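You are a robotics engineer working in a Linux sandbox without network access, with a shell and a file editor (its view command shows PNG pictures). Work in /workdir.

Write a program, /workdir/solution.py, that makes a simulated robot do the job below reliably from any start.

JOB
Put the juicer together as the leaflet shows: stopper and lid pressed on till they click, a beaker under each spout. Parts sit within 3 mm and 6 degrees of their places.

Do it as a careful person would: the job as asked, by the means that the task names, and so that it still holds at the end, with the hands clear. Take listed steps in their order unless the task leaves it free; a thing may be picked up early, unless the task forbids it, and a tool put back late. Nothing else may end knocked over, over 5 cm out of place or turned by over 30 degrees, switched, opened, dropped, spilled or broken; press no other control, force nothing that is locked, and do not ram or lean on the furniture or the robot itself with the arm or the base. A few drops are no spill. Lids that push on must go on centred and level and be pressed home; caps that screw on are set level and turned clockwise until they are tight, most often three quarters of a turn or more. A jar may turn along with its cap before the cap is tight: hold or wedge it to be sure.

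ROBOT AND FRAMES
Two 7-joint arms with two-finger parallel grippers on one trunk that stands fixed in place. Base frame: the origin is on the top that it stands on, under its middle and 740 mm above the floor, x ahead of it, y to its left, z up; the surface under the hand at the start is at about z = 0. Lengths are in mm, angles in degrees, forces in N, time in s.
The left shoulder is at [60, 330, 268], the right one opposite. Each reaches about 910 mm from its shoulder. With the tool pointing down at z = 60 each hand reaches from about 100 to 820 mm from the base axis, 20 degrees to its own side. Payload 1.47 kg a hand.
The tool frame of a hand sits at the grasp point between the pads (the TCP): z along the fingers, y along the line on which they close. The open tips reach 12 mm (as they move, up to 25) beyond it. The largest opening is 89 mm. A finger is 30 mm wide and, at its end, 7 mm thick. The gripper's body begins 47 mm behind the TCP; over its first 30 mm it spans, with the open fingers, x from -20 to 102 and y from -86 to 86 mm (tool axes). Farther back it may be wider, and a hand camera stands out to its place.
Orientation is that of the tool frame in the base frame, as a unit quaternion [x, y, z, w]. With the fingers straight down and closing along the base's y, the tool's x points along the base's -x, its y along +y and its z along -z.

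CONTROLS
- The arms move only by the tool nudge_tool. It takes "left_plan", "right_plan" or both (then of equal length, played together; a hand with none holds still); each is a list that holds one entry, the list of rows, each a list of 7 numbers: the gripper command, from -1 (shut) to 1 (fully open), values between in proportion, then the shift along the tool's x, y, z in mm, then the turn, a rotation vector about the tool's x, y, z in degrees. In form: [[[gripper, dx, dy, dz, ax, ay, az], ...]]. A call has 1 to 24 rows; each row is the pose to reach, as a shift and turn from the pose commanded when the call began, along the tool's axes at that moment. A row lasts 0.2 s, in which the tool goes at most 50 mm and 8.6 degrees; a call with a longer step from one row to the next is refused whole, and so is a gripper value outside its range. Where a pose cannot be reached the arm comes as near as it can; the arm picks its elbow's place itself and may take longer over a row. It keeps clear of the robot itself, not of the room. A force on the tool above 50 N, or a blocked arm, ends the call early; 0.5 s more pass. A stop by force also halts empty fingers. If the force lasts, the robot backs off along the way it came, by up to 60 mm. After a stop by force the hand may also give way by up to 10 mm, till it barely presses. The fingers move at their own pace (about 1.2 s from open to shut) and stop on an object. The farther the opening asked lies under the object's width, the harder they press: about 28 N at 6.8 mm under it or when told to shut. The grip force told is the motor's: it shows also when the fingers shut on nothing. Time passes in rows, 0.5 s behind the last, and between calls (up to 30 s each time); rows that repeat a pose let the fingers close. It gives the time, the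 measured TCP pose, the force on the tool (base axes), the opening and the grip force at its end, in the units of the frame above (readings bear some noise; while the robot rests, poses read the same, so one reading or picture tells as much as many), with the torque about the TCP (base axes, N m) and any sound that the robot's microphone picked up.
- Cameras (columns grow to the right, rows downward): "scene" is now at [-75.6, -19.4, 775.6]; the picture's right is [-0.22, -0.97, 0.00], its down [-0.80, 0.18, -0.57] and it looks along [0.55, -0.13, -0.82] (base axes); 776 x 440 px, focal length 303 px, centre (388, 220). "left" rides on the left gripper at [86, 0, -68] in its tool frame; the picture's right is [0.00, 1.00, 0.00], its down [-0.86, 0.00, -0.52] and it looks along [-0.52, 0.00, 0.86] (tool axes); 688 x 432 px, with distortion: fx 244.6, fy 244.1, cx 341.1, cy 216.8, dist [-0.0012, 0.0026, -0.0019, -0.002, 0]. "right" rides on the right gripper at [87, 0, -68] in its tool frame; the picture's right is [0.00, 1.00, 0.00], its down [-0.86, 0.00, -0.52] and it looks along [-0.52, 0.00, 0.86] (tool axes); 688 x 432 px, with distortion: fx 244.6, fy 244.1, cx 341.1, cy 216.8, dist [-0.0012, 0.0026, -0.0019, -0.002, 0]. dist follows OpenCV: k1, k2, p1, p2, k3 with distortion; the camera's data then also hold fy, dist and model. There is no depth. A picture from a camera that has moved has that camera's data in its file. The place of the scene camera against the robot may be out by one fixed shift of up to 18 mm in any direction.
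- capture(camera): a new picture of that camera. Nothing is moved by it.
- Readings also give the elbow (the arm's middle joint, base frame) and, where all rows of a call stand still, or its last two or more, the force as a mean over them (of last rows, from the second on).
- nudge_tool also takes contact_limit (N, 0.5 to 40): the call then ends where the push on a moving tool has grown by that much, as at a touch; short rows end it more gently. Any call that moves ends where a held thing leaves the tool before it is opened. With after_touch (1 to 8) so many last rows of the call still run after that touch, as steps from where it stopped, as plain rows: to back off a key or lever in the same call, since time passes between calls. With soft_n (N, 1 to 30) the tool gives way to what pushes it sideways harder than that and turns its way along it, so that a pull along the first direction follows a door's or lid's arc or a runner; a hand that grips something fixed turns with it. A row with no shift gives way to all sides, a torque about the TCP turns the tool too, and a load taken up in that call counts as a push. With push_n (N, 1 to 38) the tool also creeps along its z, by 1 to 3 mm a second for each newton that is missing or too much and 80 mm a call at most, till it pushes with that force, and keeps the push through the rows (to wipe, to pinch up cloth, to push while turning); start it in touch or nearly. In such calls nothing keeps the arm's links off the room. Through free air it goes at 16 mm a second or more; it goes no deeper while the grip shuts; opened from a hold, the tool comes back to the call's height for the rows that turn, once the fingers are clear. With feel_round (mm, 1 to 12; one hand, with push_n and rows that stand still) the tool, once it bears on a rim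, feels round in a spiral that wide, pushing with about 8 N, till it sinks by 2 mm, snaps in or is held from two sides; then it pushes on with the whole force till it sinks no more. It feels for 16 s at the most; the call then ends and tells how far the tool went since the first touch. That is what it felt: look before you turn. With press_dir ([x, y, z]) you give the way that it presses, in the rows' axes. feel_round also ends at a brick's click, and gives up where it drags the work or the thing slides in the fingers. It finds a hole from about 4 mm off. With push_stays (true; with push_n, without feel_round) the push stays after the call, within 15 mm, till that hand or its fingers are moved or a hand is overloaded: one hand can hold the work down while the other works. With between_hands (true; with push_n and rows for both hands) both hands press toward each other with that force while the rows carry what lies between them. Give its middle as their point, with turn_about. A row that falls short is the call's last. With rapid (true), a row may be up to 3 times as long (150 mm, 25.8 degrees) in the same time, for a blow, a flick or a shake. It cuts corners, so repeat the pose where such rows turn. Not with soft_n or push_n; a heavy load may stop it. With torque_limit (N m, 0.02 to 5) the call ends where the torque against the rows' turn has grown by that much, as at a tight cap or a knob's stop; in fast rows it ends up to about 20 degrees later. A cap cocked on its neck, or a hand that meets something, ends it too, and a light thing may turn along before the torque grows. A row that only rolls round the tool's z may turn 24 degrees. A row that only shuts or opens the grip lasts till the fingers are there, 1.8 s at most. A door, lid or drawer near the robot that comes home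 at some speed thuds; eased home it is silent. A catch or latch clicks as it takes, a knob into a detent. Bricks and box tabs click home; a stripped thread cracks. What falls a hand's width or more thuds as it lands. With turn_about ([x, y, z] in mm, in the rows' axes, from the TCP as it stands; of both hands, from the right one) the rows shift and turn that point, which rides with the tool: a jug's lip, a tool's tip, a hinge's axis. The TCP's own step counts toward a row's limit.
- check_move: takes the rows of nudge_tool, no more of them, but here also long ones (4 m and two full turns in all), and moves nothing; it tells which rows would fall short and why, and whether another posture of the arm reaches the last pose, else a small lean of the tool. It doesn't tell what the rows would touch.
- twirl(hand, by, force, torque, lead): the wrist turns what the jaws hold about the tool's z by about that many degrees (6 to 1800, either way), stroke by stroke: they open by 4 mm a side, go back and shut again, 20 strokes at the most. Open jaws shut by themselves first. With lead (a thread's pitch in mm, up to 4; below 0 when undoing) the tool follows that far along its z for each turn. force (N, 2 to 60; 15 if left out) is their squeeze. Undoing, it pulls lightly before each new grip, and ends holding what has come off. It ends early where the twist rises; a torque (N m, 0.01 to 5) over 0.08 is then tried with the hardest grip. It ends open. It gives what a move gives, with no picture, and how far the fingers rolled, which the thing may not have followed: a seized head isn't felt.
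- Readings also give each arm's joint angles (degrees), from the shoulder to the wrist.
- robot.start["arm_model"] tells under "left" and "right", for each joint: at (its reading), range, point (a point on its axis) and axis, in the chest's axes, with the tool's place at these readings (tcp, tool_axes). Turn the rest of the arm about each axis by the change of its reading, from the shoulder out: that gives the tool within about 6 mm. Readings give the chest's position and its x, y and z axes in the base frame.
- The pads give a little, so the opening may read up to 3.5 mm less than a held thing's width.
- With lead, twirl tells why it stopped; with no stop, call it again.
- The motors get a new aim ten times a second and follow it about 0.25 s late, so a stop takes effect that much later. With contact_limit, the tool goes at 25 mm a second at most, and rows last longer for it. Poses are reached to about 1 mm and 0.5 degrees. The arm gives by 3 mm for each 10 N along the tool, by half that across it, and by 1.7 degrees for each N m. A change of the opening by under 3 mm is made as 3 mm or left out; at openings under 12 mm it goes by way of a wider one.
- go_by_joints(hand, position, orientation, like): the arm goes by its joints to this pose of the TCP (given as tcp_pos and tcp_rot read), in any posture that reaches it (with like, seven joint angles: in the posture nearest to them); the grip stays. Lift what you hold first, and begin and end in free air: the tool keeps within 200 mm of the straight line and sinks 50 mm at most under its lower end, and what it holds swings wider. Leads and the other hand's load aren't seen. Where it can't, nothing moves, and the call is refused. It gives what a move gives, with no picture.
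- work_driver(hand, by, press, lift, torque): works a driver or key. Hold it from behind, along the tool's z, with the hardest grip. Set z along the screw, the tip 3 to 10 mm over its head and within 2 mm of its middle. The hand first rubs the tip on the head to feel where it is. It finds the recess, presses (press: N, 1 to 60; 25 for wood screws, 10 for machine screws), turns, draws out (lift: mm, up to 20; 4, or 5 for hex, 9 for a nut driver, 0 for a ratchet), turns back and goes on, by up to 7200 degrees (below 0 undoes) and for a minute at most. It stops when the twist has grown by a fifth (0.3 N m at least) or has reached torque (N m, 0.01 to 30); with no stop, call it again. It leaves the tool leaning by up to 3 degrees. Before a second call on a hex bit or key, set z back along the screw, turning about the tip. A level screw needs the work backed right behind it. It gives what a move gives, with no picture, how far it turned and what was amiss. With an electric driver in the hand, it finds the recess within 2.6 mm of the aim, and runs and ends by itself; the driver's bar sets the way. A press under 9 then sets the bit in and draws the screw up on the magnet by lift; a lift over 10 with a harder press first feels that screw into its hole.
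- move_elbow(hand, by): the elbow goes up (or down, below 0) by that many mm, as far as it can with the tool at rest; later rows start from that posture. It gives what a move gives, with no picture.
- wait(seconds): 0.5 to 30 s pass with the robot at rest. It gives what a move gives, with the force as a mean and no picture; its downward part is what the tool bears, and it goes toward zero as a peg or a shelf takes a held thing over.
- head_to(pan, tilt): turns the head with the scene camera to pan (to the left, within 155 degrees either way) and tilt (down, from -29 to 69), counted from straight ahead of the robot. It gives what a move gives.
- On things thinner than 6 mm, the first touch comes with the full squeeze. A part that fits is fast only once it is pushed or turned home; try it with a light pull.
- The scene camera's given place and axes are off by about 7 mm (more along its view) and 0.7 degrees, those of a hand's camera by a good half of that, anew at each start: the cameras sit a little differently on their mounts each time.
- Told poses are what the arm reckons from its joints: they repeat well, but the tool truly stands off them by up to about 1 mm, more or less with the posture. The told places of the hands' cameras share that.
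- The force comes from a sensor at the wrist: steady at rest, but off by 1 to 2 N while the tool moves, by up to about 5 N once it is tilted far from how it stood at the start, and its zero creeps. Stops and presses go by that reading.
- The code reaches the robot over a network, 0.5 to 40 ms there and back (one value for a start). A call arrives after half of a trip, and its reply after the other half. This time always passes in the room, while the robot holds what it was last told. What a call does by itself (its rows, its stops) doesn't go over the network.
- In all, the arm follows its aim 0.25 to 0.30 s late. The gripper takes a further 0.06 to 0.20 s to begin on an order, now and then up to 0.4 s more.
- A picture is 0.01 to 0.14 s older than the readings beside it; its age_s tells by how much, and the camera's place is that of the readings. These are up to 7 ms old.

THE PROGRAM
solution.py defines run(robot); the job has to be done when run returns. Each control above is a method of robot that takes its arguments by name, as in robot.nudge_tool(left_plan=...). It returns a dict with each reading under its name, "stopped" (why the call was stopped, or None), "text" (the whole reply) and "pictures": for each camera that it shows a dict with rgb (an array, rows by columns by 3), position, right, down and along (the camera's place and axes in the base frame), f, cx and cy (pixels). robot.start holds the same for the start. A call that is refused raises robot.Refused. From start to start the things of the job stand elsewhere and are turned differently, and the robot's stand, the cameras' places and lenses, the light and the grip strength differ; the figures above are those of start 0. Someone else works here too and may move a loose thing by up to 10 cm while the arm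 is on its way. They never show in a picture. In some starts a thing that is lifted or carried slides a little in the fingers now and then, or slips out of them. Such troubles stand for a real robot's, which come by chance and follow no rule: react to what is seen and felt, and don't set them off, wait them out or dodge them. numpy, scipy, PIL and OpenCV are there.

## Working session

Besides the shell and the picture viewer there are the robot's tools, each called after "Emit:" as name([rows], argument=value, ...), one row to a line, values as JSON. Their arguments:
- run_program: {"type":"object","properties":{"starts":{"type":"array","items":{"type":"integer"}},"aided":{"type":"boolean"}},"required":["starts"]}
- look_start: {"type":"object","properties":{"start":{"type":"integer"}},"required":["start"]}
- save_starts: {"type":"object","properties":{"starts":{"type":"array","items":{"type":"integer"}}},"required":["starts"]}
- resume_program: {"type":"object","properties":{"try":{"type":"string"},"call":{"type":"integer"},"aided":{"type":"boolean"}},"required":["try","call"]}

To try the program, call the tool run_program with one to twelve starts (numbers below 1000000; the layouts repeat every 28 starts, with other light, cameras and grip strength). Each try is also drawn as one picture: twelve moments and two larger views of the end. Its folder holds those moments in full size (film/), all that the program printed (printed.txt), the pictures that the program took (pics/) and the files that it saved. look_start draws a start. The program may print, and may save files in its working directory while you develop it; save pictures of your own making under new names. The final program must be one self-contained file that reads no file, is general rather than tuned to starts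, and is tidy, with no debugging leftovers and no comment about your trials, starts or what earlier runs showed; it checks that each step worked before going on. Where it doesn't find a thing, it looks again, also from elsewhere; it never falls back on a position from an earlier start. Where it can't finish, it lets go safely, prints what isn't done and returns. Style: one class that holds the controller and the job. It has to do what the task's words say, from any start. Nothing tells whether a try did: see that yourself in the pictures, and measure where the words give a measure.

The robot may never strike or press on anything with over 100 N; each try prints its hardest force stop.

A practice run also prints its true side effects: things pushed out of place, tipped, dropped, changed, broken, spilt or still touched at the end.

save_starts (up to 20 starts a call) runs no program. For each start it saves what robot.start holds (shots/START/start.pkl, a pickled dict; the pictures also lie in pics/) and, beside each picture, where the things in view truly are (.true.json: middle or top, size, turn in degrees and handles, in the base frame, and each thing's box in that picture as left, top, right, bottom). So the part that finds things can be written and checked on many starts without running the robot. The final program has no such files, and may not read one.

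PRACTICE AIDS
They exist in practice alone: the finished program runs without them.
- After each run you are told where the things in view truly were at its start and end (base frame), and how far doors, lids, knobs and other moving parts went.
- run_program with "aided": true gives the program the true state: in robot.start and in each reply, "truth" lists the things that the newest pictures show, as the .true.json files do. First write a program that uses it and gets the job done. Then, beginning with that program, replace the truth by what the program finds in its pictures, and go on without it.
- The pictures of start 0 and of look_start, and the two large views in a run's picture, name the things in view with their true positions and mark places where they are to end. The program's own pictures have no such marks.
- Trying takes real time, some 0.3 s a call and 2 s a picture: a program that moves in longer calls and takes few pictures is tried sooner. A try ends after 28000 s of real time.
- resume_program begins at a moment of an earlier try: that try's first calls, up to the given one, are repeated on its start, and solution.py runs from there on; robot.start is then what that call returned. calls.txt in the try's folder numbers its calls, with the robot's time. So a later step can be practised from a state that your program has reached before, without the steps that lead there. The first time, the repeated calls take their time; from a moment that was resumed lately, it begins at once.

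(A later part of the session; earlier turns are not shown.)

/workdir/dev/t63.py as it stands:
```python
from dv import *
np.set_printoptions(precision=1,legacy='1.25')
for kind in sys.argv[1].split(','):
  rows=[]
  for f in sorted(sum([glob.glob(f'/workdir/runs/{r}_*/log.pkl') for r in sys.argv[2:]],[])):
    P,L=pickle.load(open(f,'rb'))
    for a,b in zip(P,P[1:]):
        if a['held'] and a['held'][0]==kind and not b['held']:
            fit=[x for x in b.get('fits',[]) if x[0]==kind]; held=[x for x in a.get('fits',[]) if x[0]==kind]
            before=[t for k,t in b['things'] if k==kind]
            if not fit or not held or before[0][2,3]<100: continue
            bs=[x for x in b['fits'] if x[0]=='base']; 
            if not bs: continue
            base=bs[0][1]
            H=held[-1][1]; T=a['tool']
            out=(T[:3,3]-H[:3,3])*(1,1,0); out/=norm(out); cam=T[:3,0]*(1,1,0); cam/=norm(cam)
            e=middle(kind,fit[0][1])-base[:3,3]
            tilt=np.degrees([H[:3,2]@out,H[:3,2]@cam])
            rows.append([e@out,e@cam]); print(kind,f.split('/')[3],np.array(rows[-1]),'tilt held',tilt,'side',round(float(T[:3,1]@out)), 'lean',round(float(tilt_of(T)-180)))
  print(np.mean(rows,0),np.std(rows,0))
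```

Emit:
run_program(starts=[252,254,259,260,266,267,269,270,272,273,274,275])

```text
start 252: the program ran to its end; ended at 882 s after 518 calls; force stops 0; side effects: none; picture: runs/028_start252/film.png
truly, at the start (base frame, mm): juicer base middle [522.0, -141.0, 99.0], turned 73.0 degrees; juicer bowl middle [226.0, -372.0, 31.0], turned 111.0 degrees; wiper cage middle [278.0, 41.0, 36.0], turned 115.0 degrees; strainer middle [456.0, 32.0, 43.0], turned -160.0 degrees; auger middle [265.0, 278.0, 49.0], turned -114.0 degrees; pusher middle [419.0, 175.0, 39.0], turned -171.0 degrees; beaker middle [416.0, 293.0, 50.0], turned -172.0 degrees; beaker middle [246.0, -569.0, 50.0], turned 116.0 degrees; spout stopper middle [370.0, -198.0, 13.0], turned 141.0 degrees; juicer lid middle [487.0, -452.0, 58.0], turned 139.0 degrees; empty kale pouch middle [428.0, 370.0, 60.0], turned 0.0 degrees; empty carrot pouch middle [293.0, 370.0, 60.0], turned 0.0 degrees; leaflet middle [642.0, 200.0, 133.0], turned -90.0 degrees; empty carrot pouch middle [428.0, 455.0, 60.0], turned 0.0 degrees; empty kale pouch middle [293.0, 455.0, 60.0], turned 0.0 degrees; stopper holder middle [483.0, -290.0, 8.0], turned -90.0 degrees
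truly, at the end (base frame, mm): juicer base middle [539.0, -179.0, 99.0], turned 72.0 degrees; juicer bowl middle [537.0, -176.0, 149.0], turned 71.0 degrees; pusher middle [569.0, -190.0, 269.0], turned -9.0 degrees; beaker middle [578.0, -73.0, 50.0], turned 58.0 degrees; beaker middle [509.0, -288.0, 50.0], turned 25.0 degrees; spout stopper middle [572.0, -99.0, 161.0], turned -110.0 degrees; juicer lid middle [539.0, -179.0, 232.0], turned 72.0 degrees; small croquette middle [222.0, -792.0, 17.0], turned -90.0 degrees; short divider middle [329.0, -860.0, 27.0], turned -90.0 degrees; chicken bite middle [223.0, -861.0, 20.0], turned -90.0 degrees; small croquette middle [142.0, -792.0, 17.0], turned -90.0 degrees; filling stand middle [357.0, 695.0, 71.0], turned -90.0 degrees; long divider middle [377.0, -860.0, 27.0], turned -90.0 degrees; chicken bite middle [143.0, -861.0, 20.0], turned -90.0 degrees; steel food tray middle [183.0, -860.0, 6.0], turned -90.0 degrees; divider holder middle [353.0, -860.0, 7.0], turned -90.0 degrees
The juicer is put together.

start 254: the program ran to its end; ended at 738 s after 457 calls; force stops 0; side effects: none; picture: runs/028_start254/film.png
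truly, at the start (base frame, mm): juicer base middle [189.0, -142.0, 99.0], turned -16.0 degrees; juicer bowl middle [226.0, -459.0, 31.0], turned 174.0 degrees; wiper cage middle [299.0, 33.0, 36.0], turned -85.0 degrees; strainer middle [432.0, 22.0, 43.0], turned 87.0 degrees; auger middle [168.0, 71.0, 49.0], turned 100.0 degrees; pusher middle [379.0, 134.0, 39.0], turned 87.0 degrees; beaker middle [600.0, -219.0, 50.0], turned -103.0 degrees; beaker middle [335.0, -706.0, 50.0], turned 156.0 degrees; spout stopper middle [351.0, -287.0, 13.0], turned -53.0 degrees; juicer lid middle [614.0, -461.0, 58.0], turned 26.0 degrees; small croquette middle [222.0, -892.0, 17.0], turned -90.0 degrees; small croquette middle [142.0, -892.0, 17.0], turned -90.0 degrees; chicken bite middle [223.0, -961.0, 20.0], turned -90.0 degrees; short divider middle [329.0, -960.0, 27.0], turned -90.0 degrees; chicken bite middle [143.0, -961.0, 20.0], turned -90.0 degrees; steel food tray middle [183.0, -960.0, 6.0], turned -90.0 degrees
truly, at the end (base frame, mm): juicer base middle [231.0, -151.0, 99.0], turned -15.0 degrees; juicer bowl middle [234.0, -148.0, 149.0], turned -16.0 degrees; wiper cage middle [230.0, -155.0, 159.0], turned 164.0 degrees; strainer middle [230.0, -154.0, 166.0], turned -155.0 degrees; auger middle [230.0, -155.0, 172.0], turned 85.0 degrees; pusher middle [223.0, -181.0, 268.0], turned -3.0 degrees; beaker middle [122.0, -126.0, 50.0], turned -169.0 degrees; juicer lid middle [231.0, -150.0, 232.0], turned -15.0 degrees; small croquette middle [222.0, -892.0, 17.0], turned -90.0 degrees; blue bridge middle [240.0, 595.0, 5.0], turned -90.0 degrees; filling stand middle [357.0, 595.0, 71.0], turned -90.0 degrees; small croquette middle [142.0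, -892.0, 17.0], turned -90.0 degrees
The juicer is put together.

start 259: the program ran to its end; ended at 698 s after 433 calls; force stops 0; side effects: none; picture: runs/028_start259/film.png
truly, at the start (base frame, mm): juicer base middle [195.0, -492.0, 99.0], turned 126.0 degrees; juicer bowl middle [209.0, -785.0, 31.0], turned 120.0 degrees; wiper cage middle [252.0, -293.0, 36.0], turned 162.0 degrees; strainer middle [417.0, -345.0, 43.0], turned 143.0 degrees; auger middle [187.0, -104.0, 49.0], turned -75.0 degrees; pusher middle [375.0, -106.0, 39.0], turned -13.0 degrees; beaker middle [477.0, -146.0, 50.0], turned -162.0 degrees; beaker middle [301.0, -1025.0, 50.0], turned 89.0 degrees; spout stopper middle [453.0, -518.0, 13.0], turned -142.0 degrees; juicer lid middle [467.0, -834.0, 58.0], turned -112.0 degrees; empty kale pouch middle [428.0, -30.0, 60.0], turned 0.0 degrees; empty carrot pouch middle [428.0, 55.0, 60.0], turned 0.0 degrees; empty carrot pouch middle [293.0, -30.0, 60.0], turned 0.0 degrees; empty kale pouch middle [293.0, 55.0, 60.0], turned 0.0 degrees; leaflet middle [641.0, -225.0, 133.0], turned -93.0 degrees; thumb nut middle [483.0, 250.0, 10.0], turned -90.0 degrees
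truly, at the end (base frame, mm): juicer base middle [234.0, -467.0, 99.0], turned 126.0 degrees; juicer bowl middle [230.0, -467.0, 149.0], turned 125.0 degrees; auger middle [238.0, -464.0, 172.0], turned 156.0 degrees; pusher middle [260.0, -449.0, 268.0], turned 143.0 degrees; beaker middle [172.0, -373.0, 50.0], turned 6.0 degrees; beaker middle [302.0, -556.0, 50.0], turned -55.0 degrees; juicer lid middle [234.0, -467.0, 232.0], turned 125.0 degrees
The juicer is put together.

start 260: the program ran to its end; ended at 863 s after 522 calls; force stops 0; side effects: none; picture: runs/028_start260/film.png
truly, at the start (base frame, mm): juicer base middle [245.0, 143.0, 99.0], turned -29.0 degrees; juicer bowl middle [277.0, -90.0, 31.0], turned -9.0 degrees; wiper cage middle [241.0, 324.0, 36.0], turned -95.0 degrees; strainer middle [461.0, 335.0, 43.0], turned 78.0 degrees; auger middle [302.0, 465.0, 49.0], turned -20.0 degrees; beaker middle [436.0, 468.0, 50.0], turned -117.0 degrees; beaker middle [283.0, -283.0, 50.0], turned -67.0 degrees; spout stopper middle [444.0, -393.0, 13.0], turned 59.0 degrees; juicer lid middle [511.0, -230.0, 58.0], turned -42.0 degrees; stopper holder middle [483.0, -90.0, 8.0], turned -90.0 degrees; empty carrot pouch middle [293.0, 570.0, 60.0], turned 0.0 degrees; empty kale pouch middle [428.0, 570.0, 60.0], turned 0.0 degrees; empty kale pouch middle [293.0, 655.0, 60.0], turned 0.0 degrees; empty carrot pouch middle [428.0, 655.0, 60.0], turned 0.0 degrees; leaflet middle [639.0, 427.0, 133.0], turned -91.0 degrees
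truly, at the end (base frame, mm): juicer base middle [284.0, 159.0, 99.0], turned -27.0 degrees; juicer bowl middle [288.0, 161.0, 149.0], turned -27.0 degrees; pusher middle [270.0, 133.0, 268.0], turned -37.0 degrees; beaker middle [382.0, 104.0, 50.0], turned -11.0 degrees; beaker middle [182.0, 205.0, 50.0], turned -55.0 degrees; spout stopper middle [359.0, 115.0, 161.0], turned 32.0 degrees; juicer lid middle [285.0, 160.0, 232.0], turned -27.0 degrees; empty kale pouch middle [293.0, 655.0, 60.0], turned 0.0 degrees; rice roll slice middle [223.0, -728.0, 16.0], turned -90.0 degrees; short divider middle [329.0, -660.0, 27.0], turned -90.0 degrees; chicken bite middle [223.0, -661.0, 20.0], turned -90.0 degrees; rice roll slice middle [143.0, -728.0, 16.0], turned -90.0 degrees; long divider middle [377.0, -660.0, 27.0], turned -90.0 degrees; chicken bite middle [143.0, -661.0, 20.0], turned -90.0 degrees; empty carrot pouch middle [428.0, 655.0, 60.0], turned 0.0 degrees; steel food tray middle [183.0, -660.0, 6.0], turned -90.0 degrees
The juicer is put together.

start 266: the program ran to its end; ended at 743 s after 497 calls; force stops 0; side effects: none; picture: runs/028_start266/film.png
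truly, at the start (base frame, mm): juicer base middle [289.0, -292.0, 99.0], turned 167.0 degrees; juicer bowl middle [297.0, -518.0, 31.0], turned 8.0 degrees; wiper cage middle [93.0, -179.0, 36.0], turned -140.0 degrees; strainer middle [489.0, -313.0, 43.0], turned -33.0 degrees; auger middle [170.0, 87.0, 49.0], turned -4.0 degrees; pusher middle [292.0, 43.0, 39.0], turned 55.0 degrees; beaker middle [400.0, -59.0, 50.0], turned -27.0 degrees; beaker middle [338.0, -796.0, 50.0], turned 87.0 degrees; spout stopper middle [654.0, -387.0, 13.0], turned 153.0 degrees; juicer lid middle [540.0, -712.0, 58.0], turned -158.0 degrees; stopper holder middle [483.0, -490.0, 8.0], turned -90.0 degrees; empty carrot pouch middle [293.0, 170.0, 60.0], turned 0.0 degrees; empty kale pouch middle [428.0, 170.0, 60.0], turned 0.0 degrees
truly, at the end (base frame, mm): juicer base middle [289.0, -292.0, 99.0], turned 167.0 degrees; juicer bowl middle [286.0, -293.0, 149.0], turned 166.0 degrees; wiper cage middle [290.0, -286.0, 159.0], turned 166.0 degrees; strainer middle [291.0, -285.0, 166.0], turned 118.0 degrees; auger middle [290.0, -286.0, 172.0], turned 163.0 degrees; pusher middle [297.0, -261.0, 268.0], turned -170.0 degrees; beaker middle [180.0, -262.0, 50.0], turned -114.0 degrees; spout stopper middle [206.0, -266.0, 161.0], turned -163.0 degrees; juicer lid middle [289.0, -292.0, 232.0], turned 167.0 degrees
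stopper: the stopper cannot be set down there as it sits in the fingers
stopper: the stopper cannot be set down there as it sits in the fingers
The juicer is put together.

start 267: the program ran to its end; ended at 614 s after 389 calls; force stops 0; side effects: none; picture: runs/028_start267/film.png
truly, at the start (base frame, mm): juicer base middle [217.0, -111.0, 99.0], turned 131.0 degrees; juicer bowl middle [191.0, -490.0, 31.0], turned -85.0 degrees; wiper cage middle [219.0, 70.0, 36.0], turned -90.0 degrees; strainer middle [442.0, 168.0, 43.0], turned 46.0 degrees; auger middle [194.0, 237.0, 49.0], turned -13.0 degrees; pusher middle [337.0, 300.0, 39.0], turned -108.0 degrees; beaker middle [418.0, 12.0, 50.0], turned 94.0 degrees; beaker middle [369.0, -594.0, 50.0], turned -54.0 degrees; spout stopper middle [591.0, -120.0, 13.0], turned -165.0 degrees; juicer lid middle [471.0, -452.0, 58.0], turned 171.0 degrees; stopper holder middle [483.0, -290.0, 8.0], turned -90.0 degrees; leaflet middle [645.0, 229.0, 133.0], turned -92.0 degrees; empty kale pouch middle [428.0, 370.0, 60.0], turned 0.0 degrees; empty carrot pouch middle [293.0, 370.0, 60.0], turned 0.0 degrees
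truly, at the end (base frame, mm): juicer base middle [217.0, -111.0, 99.0], turned 131.0 degrees; juicer bowl middle [213.0, -111.0, 149.0], turned 131.0 degrees; wiper cage middle [221.0, -108.0, 159.0], turned -52.0 degrees; strainer middle [222.0, -108.0, 166.0], turned -167.0 degrees; auger middle [222.0, -108.0, 172.0], turned 162.0 degrees; pusher middle [241.0, -90.0, 268.0], turned 53.0 degrees; beaker middle [147.0, -22.0, 50.0], turned -97.0 degrees; beaker middle [293.0, -194.0, 50.0], turned 77.0 degrees; spout stopper middle [163.0, -42.0, 161.0], turned -5.0 degrees; juicer lid middle [216.0, -111.0, 232.0], turned 131.0 degrees; small croquette middle [222.0, -792.0, 17.0], turned -90.0 degrees; short divider middle [329.0, -860.0, 27.0], turned -90.0 degrees; chicken bite middle [223.0, -861.0, 20.0], turned -90.0 degrees; small croquette middle [142.0, -792.0, 17.0], turned -90.0 degrees; filling stand middle [357.0, 695.0, 71.0], turned -90.0 degrees; long divider middle [377.0, -860.0, 27.0], turned -90.0 degrees
The juicer is put together.

start 269: the program ran to its end; ended at 550 s after 377 calls; force stops 0; side effects: none; picture: runs/028_start269/film.png
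truly, at the start (base frame, mm): juicer base middle [297.0, -311.0, 99.0], turned -71.0 degrees; juicer bowl middle [206.0, -591.0, 31.0], turned -142.0 degrees; wiper cage middle [192.0, -119.0, 36.0], turned -62.0 degrees; strainer middle [410.0, -77.0, 43.0], turned 91.0 degrees; auger middle [255.0, 70.0, 49.0], turned 22.0 degrees; pusher middle [378.0, 40.0, 39.0], turned 83.0 degrees; beaker middle [486.0, 77.0, 50.0], turned 173.0 degrees; beaker middle [444.0, -799.0, 50.0], turned 104.0 degrees; spout stopper middle [488.0, -377.0, 13.0], turned 138.0 degrees; juicer lid middle [449.0, -612.0, 58.0], turned 179.0 degrees; leaflet middle [640.0, -24.0, 133.0], turned -91.0 degrees; empty kale pouch middle [428.0, 170.0, 60.0], turned 0.0 degrees; empty carrot pouch middle [293.0, 170.0, 60.0], turned 0.0 degrees; small croquette middle [223.0, -992.0, 17.0], turned -90.0 degrees; empty carrot pouch middle [428.0, 255.0, 60.0], turned 0.0 degrees; small croquette middle [143.0, -992.0, 17.0], turned -90.0 degrees
truly, at the end (base frame, mm): juicer base middle [297.0, -311.0, 99.0], turned -71.0 degrees; juicer bowl middle [300.0, -312.0, 149.0], turned -71.0 degrees; wiper cage middle [293.0, -312.0, 159.0], turned -70.0 degrees; strainer middle [293.0, -313.0, 166.0], turned 172.0 degrees; auger middle [293.0, -312.0, 172.0], turned -48.0 degrees; pusher middle [267.0, -320.0, 268.0], turned -50.0 degrees; beaker middle [255.0, -208.0, 50.0], turned 28.0 degrees; juicer lid middle [297.0, -310.0, 232.0], turned -71.0 degrees
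The juicer is put together.

start 270: the program ran to its end; ended at 678 s after 443 calls; force stops 0; side effects: none; picture: runs/028_start270/film.png
truly, at the start (base frame, mm): juicer base middle [400.0, 55.0, 99.0], turned -1.0 degrees; juicer bowl middle [258.0, -303.0, 31.0], turned -175.0 degrees; wiper cage middle [434.0, 244.0, 36.0], turned 86.0 degrees; strainer middle [191.0, -100.0, 43.0], turned 71.0 degrees; auger middle [148.0, 172.0, 49.0], turned 2.0 degrees; pusher middle [319.0, 323.0, 39.0], turned -43.0 degrees; beaker middle [432.0, 351.0, 50.0], turned -85.0 degrees; beaker middle [279.0, -459.0, 50.0], turned 27.0 degrees; spout stopper middle [575.0, -47.0, 13.0], turned -158.0 degrees; juicer lid middle [473.0, -323.0, 58.0], turned 86.0 degrees; leaflet middle [614.0, 329.0, 133.0], turned -91.0 degrees; empty kale pouch middle [428.0, 470.0, 60.0], turned 0.0 degrees; empty carrot pouch middle [293.0, 470.0, 60.0], turned 0.0 degrees; empty carrot pouch middle [428.0, 555.0, 60.0], turned 0.0 degrees; empty kale pouch middle [293.0, 555.0, 60.0], turned 0.0 degrees; stopper holder middle [483.0, -190.0, 8.0], turned -90.0 degrees
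truly, at the end (base frame, mm): juicer base middle [400.0, 55.0, 99.0], turned -1.0 degrees; juicer bowl middle [403.0, 57.0, 149.0], turned -2.0 degrees; wiper cage middle [401.0, 48.0, 159.0], turned -1.0 degrees; strainer middle [402.0, 48.0, 166.0], turned 115.0 degrees; auger middle [401.0, 50.0, 172.0], turned 1.0 degrees; pusher middle [400.0, 24.0, 268.0], turned -58.0 degrees; beaker middle [514.0, 47.0, 50.0], turned -7.0 degrees; beaker middle [288.0, 52.0, 50.0], turned -110.0 degrees; spout stopper middle [487.0, 47.0, 161.0], turned -159.0 degrees; juicer lid middle [400.0, 55.0, 232.0], turned -1.0 degrees; short divider middle [329.0, -760.0, 27.0], turned -90.0 degrees; chicken bite middle [223.0, -761.0, 20.0], turned -90.0 degrees; small croquette middle [223.0, -692.0, 17.0], turned -90.0 degrees; long divider middle [377.0, -760.0, 27.0], turned -90.0 degrees; rice roll slice middle [223.0, -828.0, 16.0], turned -90.0 degrees; chicken bite middle [143.0, -761.0, 20.0], turned -90.0 degrees
The juicer is put together.

start 272: the program ran to its end; ended at 562 s after 368 calls; force stops 0; side effects: none; picture: runs/028_start272/film.png
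truly, at the start (base frame, mm): juicer base middle [339.0, -23.0, 99.0], turned -79.0 degrees; juicer bowl middle [233.0, -396.0, 31.0], turned 86.0 degrees; wiper cage middle [405.0, 168.0, 36.0], turned -87.0 degrees; strainer middle [516.0, -177.0, 43.0], turned -3.0 degrees; auger middle [174.0, 111.0, 49.0], turned -61.0 degrees; pusher middle [237.0, 220.0, 39.0], turned 178.0 degrees; beaker middle [394.0, 282.0, 50.0], turned 144.0 degrees; beaker middle [377.0, -167.0, 50.0], turned 6.0 degrees; spout stopper middle [269.0, -222.0, 13.0], turned 132.0 degrees; juicer lid middle [424.0, -510.0, 58.0], turned -177.0 degrees; empty kale pouch middle [428.0, 370.0, 60.0], turned 0.0 degrees; empty carrot pouch middle [293.0, 370.0, 60.0], turned 0.0 degrees; stopper holder middle [483.0, -290.0, 8.0], turned -90.0 degrees; leaflet middle [612.0, 198.0, 133.0], turned -92.0 degrees; empty carrot pouch middle [428.0, 455.0, 60.0], turned 0.0 degrees; empty kale pouch middle [293.0, 455.0, 60.0], turned 0.0 degrees
truly, at the end (base frame, mm): juicer base middle [339.0, -23.0, 99.0], turned -79.0 degrees; juicer bowl middle [342.0, -25.0, 149.0], turned -79.0 degrees; wiper cage middle [335.0, -24.0, 159.0], turned -78.0 degrees; strainer middle [336.0, -24.0, 166.0], turned -52.0 degrees; auger middle [334.0, -24.0, 172.0], turned -125.0 degrees; pusher middle [308.0, -30.0, 269.0], turned -125.0 degrees; beaker middle [312.0, 87.0, 50.0], turned -25.0 degrees; beaker middle [356.0, -134.0, 50.0], turned 7.0 degrees; spout stopper middle [352.0, -109.0, 161.0], turned 99.0 degrees; juicer lid middle [339.0, -23.0, 233.0], turned -78.0 degrees; small croquette middle [223.0, -792.0, 17.0], turned -90.0 degrees; short divider middle [329.0, -860.0, 27.0], turned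 -90.0 degrees; chicken bite middle [223.0, -861.0, 20.0], turned -90.0 degrees; small croquette middle [143.0, -792.0, 17.0], turned -90.0 degrees; filling stand middle [357.0, 695.0, 71.0], turned -90.0 degrees; long divider middle [377.0, -860.0, 27.0], turned -90.0 degrees
The juicer is put together.

start 273: the program ran to its end; ended at 543 s after 361 calls; force stops 0; side effects: none; picture: runs/028_start273/film.png
truly, at the start (base frame, mm): juicer base middle [241.0, -255.0, 99.0], turned 77.0 degrees; juicer bowl middle [182.0, -504.0, 31.0], turned 97.0 degrees; wiper cage middle [205.0, -31.0, 36.0], turned 39.0 degrees; strainer middle [444.0, -53.0, 43.0], turned 61.0 degrees; auger middle [280.0, 146.0, 49.0], turned 47.0 degrees; pusher middle [452.0, 183.0, 39.0], turned 129.0 degrees; beaker middle [428.0, 94.0, 50.0], turned -10.0 degrees; beaker middle [395.0, -561.0, 50.0], turned 123.0 degrees; spout stopper middle [411.0, -203.0, 13.0], turned 154.0 degrees; juicer lid middle [556.0, -224.0, 58.0], turned -59.0 degrees; leaflet middle [642.0, 100.0, 133.0], turned -90.0 degrees; empty kale pouch middle [428.0, 270.0, 60.0], turned 0.0 degrees; empty carrot pouch middle [293.0, 270.0, 60.0], turned 0.0 degrees; empty carrot pouch middle [428.0, 355.0, 60.0], turned 0.0 degrees; empty kale pouch middle [293.0, 355.0, 60.0], turned 0.0 degrees
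truly, at the end (base frame, mm): juicer base middle [240.0, -255.0, 99.0], turned 77.0 degrees; juicer bowl middle [238.0, -253.0, 149.0], turned 77.0 degrees; wiper cage middle [245.0, -256.0, 159.0], turned -102.0 degrees; strainer middle [245.0, -256.0, 166.0], turned 152.0 degrees; auger middle [246.0, -256.0, 172.0], turned -176.0 degrees; pusher middle [271.0, -263.0, 268.0], turned -152.0 degrees; beaker middle [270.0, -146.0, 50.0], turned -114.0 degrees; beaker middle [221.0, -367.0, 50.0], turned -144.0 degrees; spout stopper middle [264.0, -172.0, 161.0], turned 35.0 degrees; juicer lid middle [240.0, -256.0, 232.0], turned 77.0 degrees; small croquette middle [223.0, -892.0, 17.0], turned -90.0 degrees; blue bridge middle [240.0, 595.0, 5.0], turned -90.0 degrees; filling stand middle [357.0, 595.0, 71.0], turned -90.0 degrees; small croquette middle [143.0, -892.0, 17.0], turned -90.0 degrees
The juicer is put together.

start 274: the program ran to its end; ended at 559 s after 361 calls; force stops 0; side effects: none; picture: runs/028_start274/film.png
truly, at the start (base frame, mm): juicer base middle [508.0, -367.0, 99.0], turned -93.0 degrees; wiper cage middle [308.0, -150.0, 36.0], turned -95.0 degrees; strainer middle [456.0, -130.0, 43.0], turned 100.0 degrees; auger middle [201.0, 93.0, 49.0], turned 172.0 degrees; pusher middle [334.0, 79.0, 39.0], turned -48.0 degrees; beaker middle [450.0, 22.0, 50.0], turned -92.0 degrees; beaker middle [348.0, -543.0, 50.0], turned -43.0 degrees; spout stopper middle [497.0, -220.0, 13.0], turned -138.0 degrees; juicer lid middle [599.0, -609.0, 58.0], turned 77.0 degrees; leaflet middle [637.0, -5.0, 133.0], turned -92.0 degrees; stopper holder middle [483.0, -490.0, 8.0], turned -90.0 degrees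; empty kale pouch middle [428.0, 170.0, 60.0], turned 0.0 degrees; empty carrot pouch middle [293.0, 170.0, 60.0], turned 0.0 degrees; empty carrot pouch middle [428.0, 255.0, 60.0], turned 0.0 degrees; empty kale pouch middle [293.0, 255.0, 60.0], turned 0.0 degrees
truly, at the end (base frame, mm): juicer base middle [508.0, -367.0, 99.0], turned -93.0 degrees; juicer bowl middle [511.0, -370.0, 149.0], turned -93.0 degrees; wiper cage middle [503.0, -367.0, 159.0], turned -93.0 degrees; strainer middle [503.0, -369.0, 166.0], turned 158.0 degrees; auger middle [504.0, -367.0, 172.0], turned 78.0 degrees; pusher middle [478.0, -366.0, 269.0], turned 2.0 degrees; beaker middle [511.0, -256.0, 50.0], turned -170.0 degrees; beaker middle [497.0, -480.0, 50.0], turned 44.0 degrees; spout stopper middle [499.0, -454.0, 161.0], turned -172.0 degrees; juicer lid middle [509.0, -367.0, 233.0], turned -94.0 degrees
The juicer is put together.

start 275: the program ran to its end; ended at 1008 s after 634 calls; force stops 0; side effects: none; picture: runs/028_start275/film.png
truly, at the start (base frame, mm): juicer base middle [219.0, -80.0, 99.0], turned 158.0 degrees; juicer bowl middle [271.0, -322.0, 31.0], turned 157.0 degrees; wiper cage middle [91.0, 108.0, 36.0], turned -2.0 degrees; strainer middle [460.0, 115.0, 43.0], turned -112.0 degrees; auger middle [199.0, 278.0, 49.0], turned 98.0 degrees; pusher middle [337.0, 110.0, 39.0], turned -62.0 degrees; beaker middle [388.0, 280.0, 50.0], turned 152.0 degrees; beaker middle [288.0, -608.0, 50.0], turned 163.0 degrees; spout stopper middle [572.0, -241.0, 13.0], turned -140.0 degrees; juicer lid middle [599.0, -462.0, 58.0], turned 84.0 degrees; empty kale pouch middle [428.0, 370.0, 60.0], turned 0.0 degrees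; empty carrot pouch middle [293.0, 370.0, 60.0], turned 0.0 degrees; empty carrot pouch middle [428.0, 455.0, 60.0], turned 0.0 degrees; leaflet middle [642.0, 200.0, 133.0], turned -90.0 degrees; empty kale pouch middle [293.0, 455.0, 60.0], turned 0.0 degrees; stopper holder middle [483.0, -290.0, 8.0], turned -90.0 degrees
truly, at the end (base frame, mm): juicer base middle [254.0, -62.0, 99.0], turned 158.0 degrees; juicer bowl middle [250.0, -64.0, 149.0], turned 158.0 degrees; pusher middle [265.0, -34.0, 268.0], turned -9.0 degrees; beaker middle [150.0, -16.0, 50.0], turned -5.0 degrees; spout stopper middle [175.0, -25.0, 161.0], turned 149.0 degrees; juicer lid middle [254.0, -63.0, 232.0], turned 158.0 degrees; small croquette middle [222.0, -792.0, 17.0], turned -90.0 degrees; short divider middle [329.0, -860.0, 27.0], turned -90.0 degrees; chicken bite middle [223.0, -861.0, 20.0], turned -90.0 degrees; small croquette middle [142.0, -792.0, 17.0], turned -90.0 degrees; filling stand middle [357.0, 695.0, 71.0], turned -90.0 degrees; long divider middle [377.0, -860.0, 27.0], turned -90.0 degrees; chicken bite middle [143.0, -861.0, 20.0], turned -90.0 degrees; steel food tray middle [183.0, -860.0, 6.0], turned -90.0 degrees; divider holder middle [353.0, -860.0, 7.0], turned -90.0 degrees; rice roll slice middle [223.0, -928.0, 16.0], turned -90.0 degrees
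lid: the lid does not go into its place
beaker: the beaker did not come away
The juicer is put together.
```

```bash
cd /workdir/dev && OMP_NUM_THREADS=1 python3 t63.py strainer,cage 028; cd ..; grep -h "sits strainer\|set strainer" runs/028_*/dbg.txt
```

```text
strainer 028_start252 [-0.5 -0.4] tilt held [0.1 0.2] side 1 lean 0
strainer 028_start254 [0.3 0.5] tilt held [-0.2 -0.2] side -1 lean 0
strainer 028_start259 [0.9 0.4] tilt held [-0.2 -0.1] side 1 lean 0
strainer 028_start260 [2.3 0.1] tilt held [0.1 0. ] side 1 lean 0
strainer 028_start266 [0.8 0.6] tilt held [-0.1 -0.3] side -1 lean 0
strainer 028_start267 [ 1.3 -0.3] tilt held [-0.4 -0. ] side 1 lean -1
strainer 028_start269 [0.5 0.4] tilt held [-0.1  0. ] side 1 lean 0
strainer 028_start270 [ 1.8 -0. ] tilt held [-0.2 -0. ] side -1 lean 0
strainer 028_start272 [1.6 1. ] tilt held [-0.3 -0.1] side -1 lean 0
strainer 028_start273 [-0.4 -0.1] tilt held [ 0. -0.] side -1 lean 0
strainer 028_start274 [1.1 1. ] tilt held [-0.1 -0.1] side 1 lean 0
strainer 028_start275 [0.5 0.5] tilt held [-0.1  0.1] side -1 lean 0
[0.9 0.3] [0.8 0.4]
cage 028_start252 [-0.1 -0.5] tilt held [-0.3 -0.1] side -1 lean 0
cage 028_start254 [-0.1  0.1] tilt held [0.1 0.1] side 1 lean 0
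cage 028_start259 [ 0.1 -0.1] tilt held [0.1 0.1] side 1 lean 0
cage 028_start260 [0.7 0. ] tilt held [-0.   0.1] side 1 lean 0
cage 028_start266 [ 0.1 -0.1] tilt held [-0.   0.1] side -1 lean 0
cage 028_start267 [0.3 0.4] tilt held [-0.2 -0.2] side -1 lean 0
cage 028_start269 [0.8 0.4] tilt held [-0.1 -0.1] side -1 lean 0
cage 028_start270 [0.5 0.1] tilt held [-0.3  0.1] side -1 lean 0
cage 028_start272 [-0.6  0.7] tilt held [-0. -0.] side -1 lean 0
cage 028_start273 [-0.  -0.3] tilt held [-0.2  0.2] side -1 lean 0
cage 028_start274 [-0.5 -0.2] tilt held [-0.2  0.3] side -1 lean 0
cage 028_start275 [0.5 0.4] tilt held [-0.2  0.1] side 1 lean 0
[0.1 0.1] [0.4 0.3]
[258] set strainer short [-0.3 -0.2  0.2] [-0.3, -0.4, -0.5]
[263] sits strainer 1 [ 0.1  1.  -0.1] tilt 0.3 turn 150.0
[224] set strainer short [-0.   0.1  0.1] [-0.3, -0.3, -0.6]
[229] sits strainer 1 [-0.3  0.   0.1] tilt 0.4 turn 135.0
[201] set strainer short [ 0.3 -0.2  0.2] [0.3, 0.2, -1.0]
[206] sits strainer 1 [-0.6  0.4  0.2] tilt 0.2 turn 0.0
[196] set strainer short [-0.6  0.3 -0.2] [0.4, 0.1, -0.8]
[201] sits strainer 1 [-1.8 -1.5 -0.2] tilt 0.2 turn 75.0
[274] set strainer short [-0.5  0.1 -0.4] [-0.3, -0.4, -0.8]
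[279] sits strainer 1 [ 0.6 -0.6 -0.8] tilt 0.4 turn -15.0
[149] set strainer short [ 0.2 -0.   0.3] [0.6, -0.7, -0.2]
[154] sits strainer 1 [-1.5 -0.4 -0.1] tilt 0.1 turn 15.0
[149] set strainer short [ 0.2 -0.2 -0.3] [-0.3, -0.3, -0.9]
[154] sits strainer 1 [ 0.6  0.1 -0.3] tilt 0.1 turn 150.0
[154] set strainer short [ 0.7 -0.3  0.3] [-0.7, 0.2, -1.1]
[159] sits strainer 1 [ 1.5 -0.6 -0.4] tilt 0.3 turn 45.0
[157] set strainer short [0.1 0.  0.2] [0.0, -0.3, -0.9]
[162] sits strainer 1 [-0.3  1.1 -0.2] tilt 0.3 turn 30.0
[148] set strainer short [0.3 0.2 0.2] [-0.3, 0.0, -0.6]
[153] sits strainer 1 [ 0.1  0.5 -0.4] tilt 0.1 turn 15.0
[163] set strainer short [ 0.1 -0.5  0.1] [0.3, 0.2, -1.5]
[168] sits strainer 1 [ 0.8 -0.1  0.1] tilt 0.3 turn 150.0
[202] set strainer short [ 0.   0.2 -0.1] [0.4, -0.2, -0.9]
[207] sits strainer 1 [ 1.   0.5 -0. ] tilt 0.2 turn 105.0
```

```bash
cd /workdir; grep -n -i "stopper" runs/028_start266/dbg.txt | cut -c1-200 | head -70; echo; grep -n "lid" runs/028_start275/dbg.txt | cut -c1-200 | head -90
```

```text
6:[30]      stopper 0.84@[ 652.  -386.7   13. ]t0 -0.0 next [-0.42, -0.25, -0.56]
35:[62] plan stopper taking [  3.  308.2] setting [  4.4 125.9]
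37:[66] track stopper r [66] fit 0.88 w 161 [ 0.5 -0.4 -0.   0.  -0.  -0. ]
38:[69] track stopper r [69] fit 0.78 w 210 [ 0.4  0.4 -0.  -0.   0.  -0. ]
39:[74] held stopper gap 20.8 first 0.44 [ 0.2 -0.   0.2 -0.   0.   0. ]
40:[78] held stopper gap 20.8 steady 0.74 [ 0.   0.   0.1  0.  -0.  -0. ]
41:[78] carry stopper 4.2 turn 345 [ 0.  0. 31.] [ 0.  0. 31.]
42:[82] held stopper gap 20.8 steady 0.58 [ 0.2 -0.1  0.5 -0.  -0.1  0. ]
43:[82] held stopper gap 20.8 SLID 0.70 [ 2.5 -0.9 -1.4 -0.1 -9.2  3.7]
46:[82] carry stopper 30.3 turn 345 [ 0. -0. 31.] [ 0. -0. 31.]
47:[84] held stopper gap 20.8 steady 0.61 [ 0.2  0.2  0.1  0.   0.  -0. ]
48:[84] held stopper gap 20.8 SLID 0.74 [ 2.7  0.3 -1.8 -0.9 -2.4  3.4]
51:[86] held stopper gap 20.8 steady 0.77 [-0.2 -0.  -0.1 -0.  -0.  -0. ]
54:[90] set stopper short [0.6 0.3 6. ] [-0.4, -0.3, 0.9]
68:[105] held stopper gap 21.6 steady 0.18 [-0.2 -0.  -0.1  0.   0.  -0. ]
69:[105] held stopper gap 21.6 SLID 0.79 [-2.9  0.3  3.7  0.1 -6.2  1.1]
70:[105] carry stopper 321.9 turn 180 [ 0. -0. 31.] [ 0. -0. 31.]
71:[105] carry stopper 321.9 turn 180 [ 0. -0. 31.] [ 0. -0. 31.]
72:[105] carry stopper 321.9 turn 180 [ 0. -0. 31.] [ 0. -0. 31.]
73:[105] TROUBLE the stopper cannot be set down there as it sits in the fingers
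74:[106] held stopper gap 21.6 steady 0.77 [-0.1  0.  -0.1  0.  -0.  -0. ]
75:[106] carry stopper 4.4 turn 345 [ 0.  0. 31.] [ 0.  0. 31.]
82:[115] held stopper gap 21.6 steady 0.86 [-0.5  0.1 -0.5  0.   0.  -0. ]
83:[120] set stopper short [ 0.6  0.  -1.6] [-0.3, -0.1, 0.6]
84:[132] recognise stopper 0.91@[ 216.1 -140.    13. ]t0 0.91@[ 216.1 -140.    13. ]t0 0.38@[ 220.1 -138.7   10.9]t90 0.37@[ 220.4 -138.7   10.9]t90 -0.00@[ 550.8 -337.2   10.9]t90 -0.82@[ 111.4 -499.
85:[132] plan stopper taking [4.6 4.3] setting [  3.9 123.7]
87:[135] track stopper r [135] fit 0.81 w 163 [-0.5  0.6 -0.   0.  -0.   0. ]
88:[138] track stopper r [138] fit 0.78 w 212 [ 0.1  0.  -0.   0.  -0.  -0. ]
89:[143] held stopper gap 20.8 first 0.72 [0.1 0.  0.  0.  0.2 0. ]
90:[147] held stopper gap 20.8 steady 0.48 [ 0.   0.  -0.1 -0.   0.   0. ]
91:[147] held stopper gap 20.8 SLID 0.64 [ 2.4 -0.6 -1.8 -2.1 -4.7  7.4]
92:[147] held stopper gap 20.8 SLID 0.79 [18.9  0.2 12.3 -1.6 23.4  2.1]
93:[147] carry stopper 213.6 turn 255 [ 0. -0. 31.] [ 0. -0. 31.]
94:[147] carry stopper 209.5 turn 255 [ 0. -0. 31.] [ 0. -0. 31.]
95:[147] carry stopper 7.2 turn 255 [ 0. -0. 31.] [ 0. -0. 31.]
99:[153] held stopper gap 21.2 steady 0.15 [ 0.  -0.   0.3 -0.   0.1 -0. ]
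100:[153] held stopper gap 21.2 SLID 0.31 [ 3.5 -0.8 -1.2  0.3  8.4  1.9]
101:[153] held stopper gap 21.2 SLID 0.55 [11.  -0.9 -8.3  0.8 39.  -4.4]
104:[153] carry stopper 210.7 turn 150 [ 0. -0. 31.] [ 0. -0. 31.]
105:[153] carry stopper 209.3 turn 150 [ 0. -0. 31.] [ 0. -0. 31.]
106:[153] carry stopper 208.4 turn 150 [ 0. -0. 31.] [ 0. -0. 31.]
107:[153] TROUBLE the stopper cannot be set down there as it sits in the fingers
108:[154] held stopper gap 21.2 steady 0.56 [ 0.  0.  0. -0. -0. -0.]
109:[154] held stopper gap 21.2 slid 0.58 [ 1.6 -0.2  1.1 -0.1  0.4 -0.1]
110:[154] held stopper gap 21.2 slid 0.56 [ 0.8 -0.1  0.6 -0.3 -0.2  0.1]
111:[154] carry stopper 228.0 turn 330 [ 0.  0. 31.] [ 0.  0. 31.]
112:[154] carry stopper 224.0 turn 330 [ 0.  0. 31.] [ 0.  0. 31.]
113:[154] carry stopper 221.2 turn 330 [ 0.  0. 31.] [ 0.  0. 31.]
114:[155] held stopper gap 21.2 steady 0.51 [ 0.  0. -0. -0. -0. -0.]
115:[155] held stopper gap 21.2 SLID 0.57 [ 2.1 -0.4  1.5  0.8  0.4 -2. ]
116:[155] held stopper gap 21.2 SLID 0.70 [ -9.3  -0.1 -21.9  -4.1 -70.9   3.9]
117:[155] carry stopper 3.8 turn 45 [ 0.  0. 31.] [ 0.  0. 31.]
121:[161] held stopper gap 21.6 steady 0.58 [-0.1  0.  -0.2  0.   0.  -0. ]
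122:[161] held stopper gap 21.6 SLID 0.67 [ 0.4 -0.2 -0.4  1.5  1.6  3.6]
123:[161] held stopper gap 21.6 slid 0.70 [ 1.5 -0.  -1.1  1.2  3.  -9.6]
124:[163] held stopper gap 21.6 steady 0.67 [-0.1  0.  -0.2  0.   0.  -0. ]
125:[163] held stopper gap 21.6 SLID 0.73 [ 0.2  0.5 -0.1 -0.2  2.3 -1.9]
126:[165] held stopper gap 21.6 steady 0.72 [ 0.  -0.   0.1  0.   0.1 -0. ]
127:[170] set stopper short [ 0.4  0.1 -1.7] [0.0, -0.1, 0.6]
128:[182] recognise stopper 0.90@[283.5 -97.4  13. ]t0 0.90@[283.5 -97.3  13. ]t0 0.40@[286.6 -98.8  10.9]t90 0.39@[286.8 -99.1  10.9]t90 -0.28@[290.2 239.3  10.9]t90 -0.52@[273.8 295.   10.9]t90 -0.3
129:[182] plan stopper taking [2.3 4.3] setting [  3.9 123.6]
131:[185] track stopper r [185] fit 0.83 w 163 [-0.1  0.6 -0.   0.  -0.   0. ]
132:[188] track stopper r [188] fit 0.77 w 212 [-0.2  0.1 -0.  -0.  -0.  -0. ]
133:[193] held stopper gap 20.8 first 0.59 [-0.   0.  -0.4  0.   0.1 -0. ]
134:[197] held stopper gap 20.8 steady 0.78 [ 0.   0.1 -0.1  0.   0.   0. ]
135:[197] carry stopper 3.6 turn 225 [ 0. -0. 31.] [ 0. -0. 31.]
136:[201] held stopper gap 20.8 steady 0.61 [ 0.3 -0.   0.7  0.  -0.1  0. ]
137:[201] held stopper gap 20.8 SLID 0.68 [-0.3 -0.3  1.2 -0.2  0.9  2.2]
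138:[201] held stopper gap 20.8 slid 0.66 [-4.4 -0.   3.8  0.4  5.4  1.1]
141:[205] set stopper short [ 0.5 -0.1  1.5] [-0.3, -0.4, 1.0]

13:[30]      lid 0.65@[ 604.  -462.1   57.5]t0 84.5 next [0.22, 0.18]
37:[80]      lid 0.63@[ 603.8 -461.8   57.5]t0 84.6 next [0.22, 0.2, 0.08]
130:[239] plan lid taking [  2.6 311.2] setting [0.3 0. ]
132:[246] track lid r [246] fit 0.69 w 1024 [-0.7 -0.8  0.  -0.  -0.  -1.6]
133:[249] track lid r [249] fit 0.72 w 1051 [ 0.3 -0.2  0.   0.  -0.  -0.2]
134:[254] held lid gap 49.0 first 0.88 [ 0.1 -0.   0.4 -0.6  0.3  1.2]
135:[258] held lid gap 49.0 steady 0.86 [0.1 0.1 0.5 0.  0.  0. ]
136:[258] carry lid 0.0 turn 0 [ 0. -0. 48.] [ 0. -0. 48.]
137:[262] held lid gap 48.2 steady 0.28 [-0.   0.1 -0.4  0.2 -0.6  0.5]
138:[262] held lid gap 48.2 SLID 0.70 [ 0.7  0.1 -2.1  0.7 -4.7 -1. ]
139:[262] held lid gap 48.2 slid 0.66 [ 0.6 -0.6 -2.3  1.5 -5.   0.1]
142:[264] held lid gap 48.2 steady 0.72 [-0.2 -0.3 -0.   0.2 -0.2 -0.4]
145:[267] set lid short [ 0.3  0.5 19. ] [1.1, 1.5, -1.1]
146:[270] held lid gap 47.9 steady 0.73 [-1.1 -0.1  0.5  0.3  0.3 -0.2]
147:[270] carry lid 0.2 turn 0 [ 0. -0. 48.] [ 0. -0. 48.]
148:[274] held lid gap 47.9 steady 0.76 [-0.2 -0.1  0.  -0.1  0.  -0.8]
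151:[277] set lid short [ 0.1  1.  17.5] [1.0, 1.3, -0.9]
152:[280] held lid gap 47.9 steady 0.71 [-0.3 -0.  -0.1  0.3  0.9 -0.1]
153:[280] carry lid 0.1 turn 0 [ 0. -0. 48.] [ 0. -0. 48.]
154:[284] held lid gap 47.9 steady 0.77 [ 0.1  0.   0.3  0.   0.4 -0.4]
157:[288] set lid short [-0.2  1.1 17. ] [1.4, 1.8, -1.0]
158:[292] held lid gap 47.9 steady 0.77 [-0.1  0.2  0.4 -0.   0.6 -0.4]
159:[292] carry lid 0.0 turn 0 [ 0. -0. 48.] [ 0. -0. 48.]
160:[296] held lid gap 47.9 steady 0.76 [ 0.1 -0.  -0.1 -0.2  0.5 -0.5]
163:[300] set lid short [ 0.4  0.8 18.7] [0.7, 1.7, -0.9]
164:[304] held lid gap 47.9 steady 0.59 [-0.4  0.1 -0.2  0.1 -0.1  0.5]
165:[304] held lid gap 47.9 SLID 0.77 [-0.1  0.4 -0.7  1.   1.3  2.5]
166:[304] carry lid 0.1 turn 0 [ 0. -0. 48.] [ 0. -0. 48.]
167:[308] held lid gap 47.9 steady 0.80 [ 0.4  0.1  0.1  0.   0.3 -0.1]
170:[312] set lid short [-0.3  0.1 20.3] [0.3, -0.1, -2.2]
171:[316] held lid gap 47.5 steady 0.56 [-0.8 -0.  -0.  -0.1  0.   1.2]
172:[316] held lid gap 47.5 SLID 0.75 [-0.1  0.2 -0.3 -0.4  3.4 -0.5]
173:[316] carry lid 0.0 turn 0 [ 0. -0. 48.] [ 0. -0. 48.]
174:[320] held lid gap 47.5 steady 0.72 [ 0.2 -0.   0.2 -0.1 -0.  -0.2]
177:[324] set lid short [-0.4  0.3 19.7] [0.1, -0.2, -2.5]
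178:[327] TROUBLE the lid does not go into its place
179:[328] held lid gap 47.5 steady 0.63 [ 0.3  0.3 -0.1 -0.3  0.6  0.1]
180:[328] held lid gap 47.5 SLID 0.79 [ 0.3 -1.6  0.6 -1.2  2.6 -7.1]
181:[328] carry lid 216.6 turn 0 [ 0.  0. 48.] [ 0.  0. 48.]
182:[328] carry lid 213.7 turn 0 [ 0.  0. 48.] [ 0.  0. 48.]
183:[328] carry lid 211.7 turn 0 [ 0.  0. 48.] [ 0.  0. 48.]
184:[329] held lid gap 47.5 steady 0.79 [-0.  -0.1 -0.1 -0.  -0.  -0. ]
185:[329] carry lid 0.2 turn 0 [ 0.  0. 48.] [ 0.  0. 48.]
186:[333] held lid gap 47.5 steady 0.38 [ 0.2  0.1 -0.6 -0.2 -0.2 -0.3]
187:[333] held lid gap 47.5 SLID 0.77 [-0.2  0.3 -2.1 -0.5 -2.5 -0.2]
188:[335] held lid gap 47.5 steady 0.76 [-0.1  0.3  0.3 -0.2  0.   0. ]
189:[340] set lid short [ 0.4 -0.3  0.5] [0.0, -0.5, -1.9]
190:[355] recognise lid 0.70@[179.6 140.5  57.5]t0 0.70@[179.6 140.5  57.5]t0
191:[355] plan lid taking [0.  2.4] setting [5. 0.]
193:[363] track lid l [363] fit 0.43 w 851 [ 1.4 -1.2 -0.  -0.  -0.   0.8]
194:[366] track lid l [366] fit 0.46 w 886 [-0.2 -0.2  0.  -0.   0.  -2.3]
195:[371] held lid gap 47.9 first 0.83 [-0.1 -0.2 -0.   0.3 -0.1 -0.1]
196:[375] held lid gap 47.9 steady 0.89 [-0.1 -0.   0.3  0.1  0.1 -0.1]
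197:[375] carry lid 0.0 turn 0 [ 0. -0. 48.] [ 0. -0. 48.]
198:[379] held lid gap 47.9 steady 0.83 [ 0.3 -1.   0.1 -0.3 -0.5 -0.1]
200:[382] set lid short [ 0.4 -0.2 20.8] [0.0, 0.3, -2.5]
201:[385] held lid gap 47.9 steady 0.83 [ 0.  -0.  -0.   0.2  0.4  0.2]
202:[385] carry lid 0.0 turn 0 [ 0. -0. 48.] [ 0. -0. 48.]
203:[389] held lid gap 47.9 steady 0.84 [ 0.1  0.1  0.1  0.1 -0.  -0.1]
205:[392] set lid short [-0.3 -0.2 21.4] [0.6, 1.1, -1.9]
206:[395] held lid gap 47.9 steady 0.81 [-0.1 -0.3 -0.1 -0.   0.3  0.1]
207:[395] carry lid 0.0 turn 0 [ 0. -0. 48.] [ 0. -0. 48.]
208:[399] held lid gap 47.9 steady 0.83 [ 0.2  0.  -0.2  0.   0.1 -0.1]
210:[403] set lid short [ 0.2 -0.  19.9] [-0.3, 0.2, -2.3]
211:[407] held lid gap 47.9 steady 0.80 [ 0.  -0.   0.2 -0.2  0.6  0.1]
212:[407] carry lid 0.0 turn 0 [ 0. -0. 48.] [ 0. -0. 48.]
213:[411] held lid gap 47.9 steady 0.78 [ 0.2 -0.   0.1  0.   0.1  0.1]
215:[415] set lid short [-0.  -0.  16.2] [0.3, 0.5, -1.9]
216:[419] held lid gap 47.9 steady 0.44 [ 0.4 -0.  -0.2 -0.3  0.2  0.2]
217:[419] held lid gap 47.9 SLID 0.81 [ 1.1  0.2 -0.3 -0.4  4.4  0.5]
218:[419] carry lid 0.0 turn 0 [ 0. -0. 48.] [ 0. -0. 48.]
219:[423] held lid gap 47.9 steady 0.74 [ 0.   0.1 -0.3  0.1  0.4  0. ]
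222:[429] set lid short [ 0.1 -0.5  0.4] [1.4, -1.1, -2.0]
224:[434] track lid l [434] fit 0.62 w 895 [-0.7  0.5  1.   0.2 -1.   0.5]
225:[434] sits lid 1 [-0.4  0.7  1. ] tilt 1.0 turn 0.5
233:[447] == done lid clock 682.9 real 1443 cpu 158
244:[468] track lid l [468] fit 0.61 w 831 [-0.9  1.2 -0.  -0.  -0.  -0.1]
```

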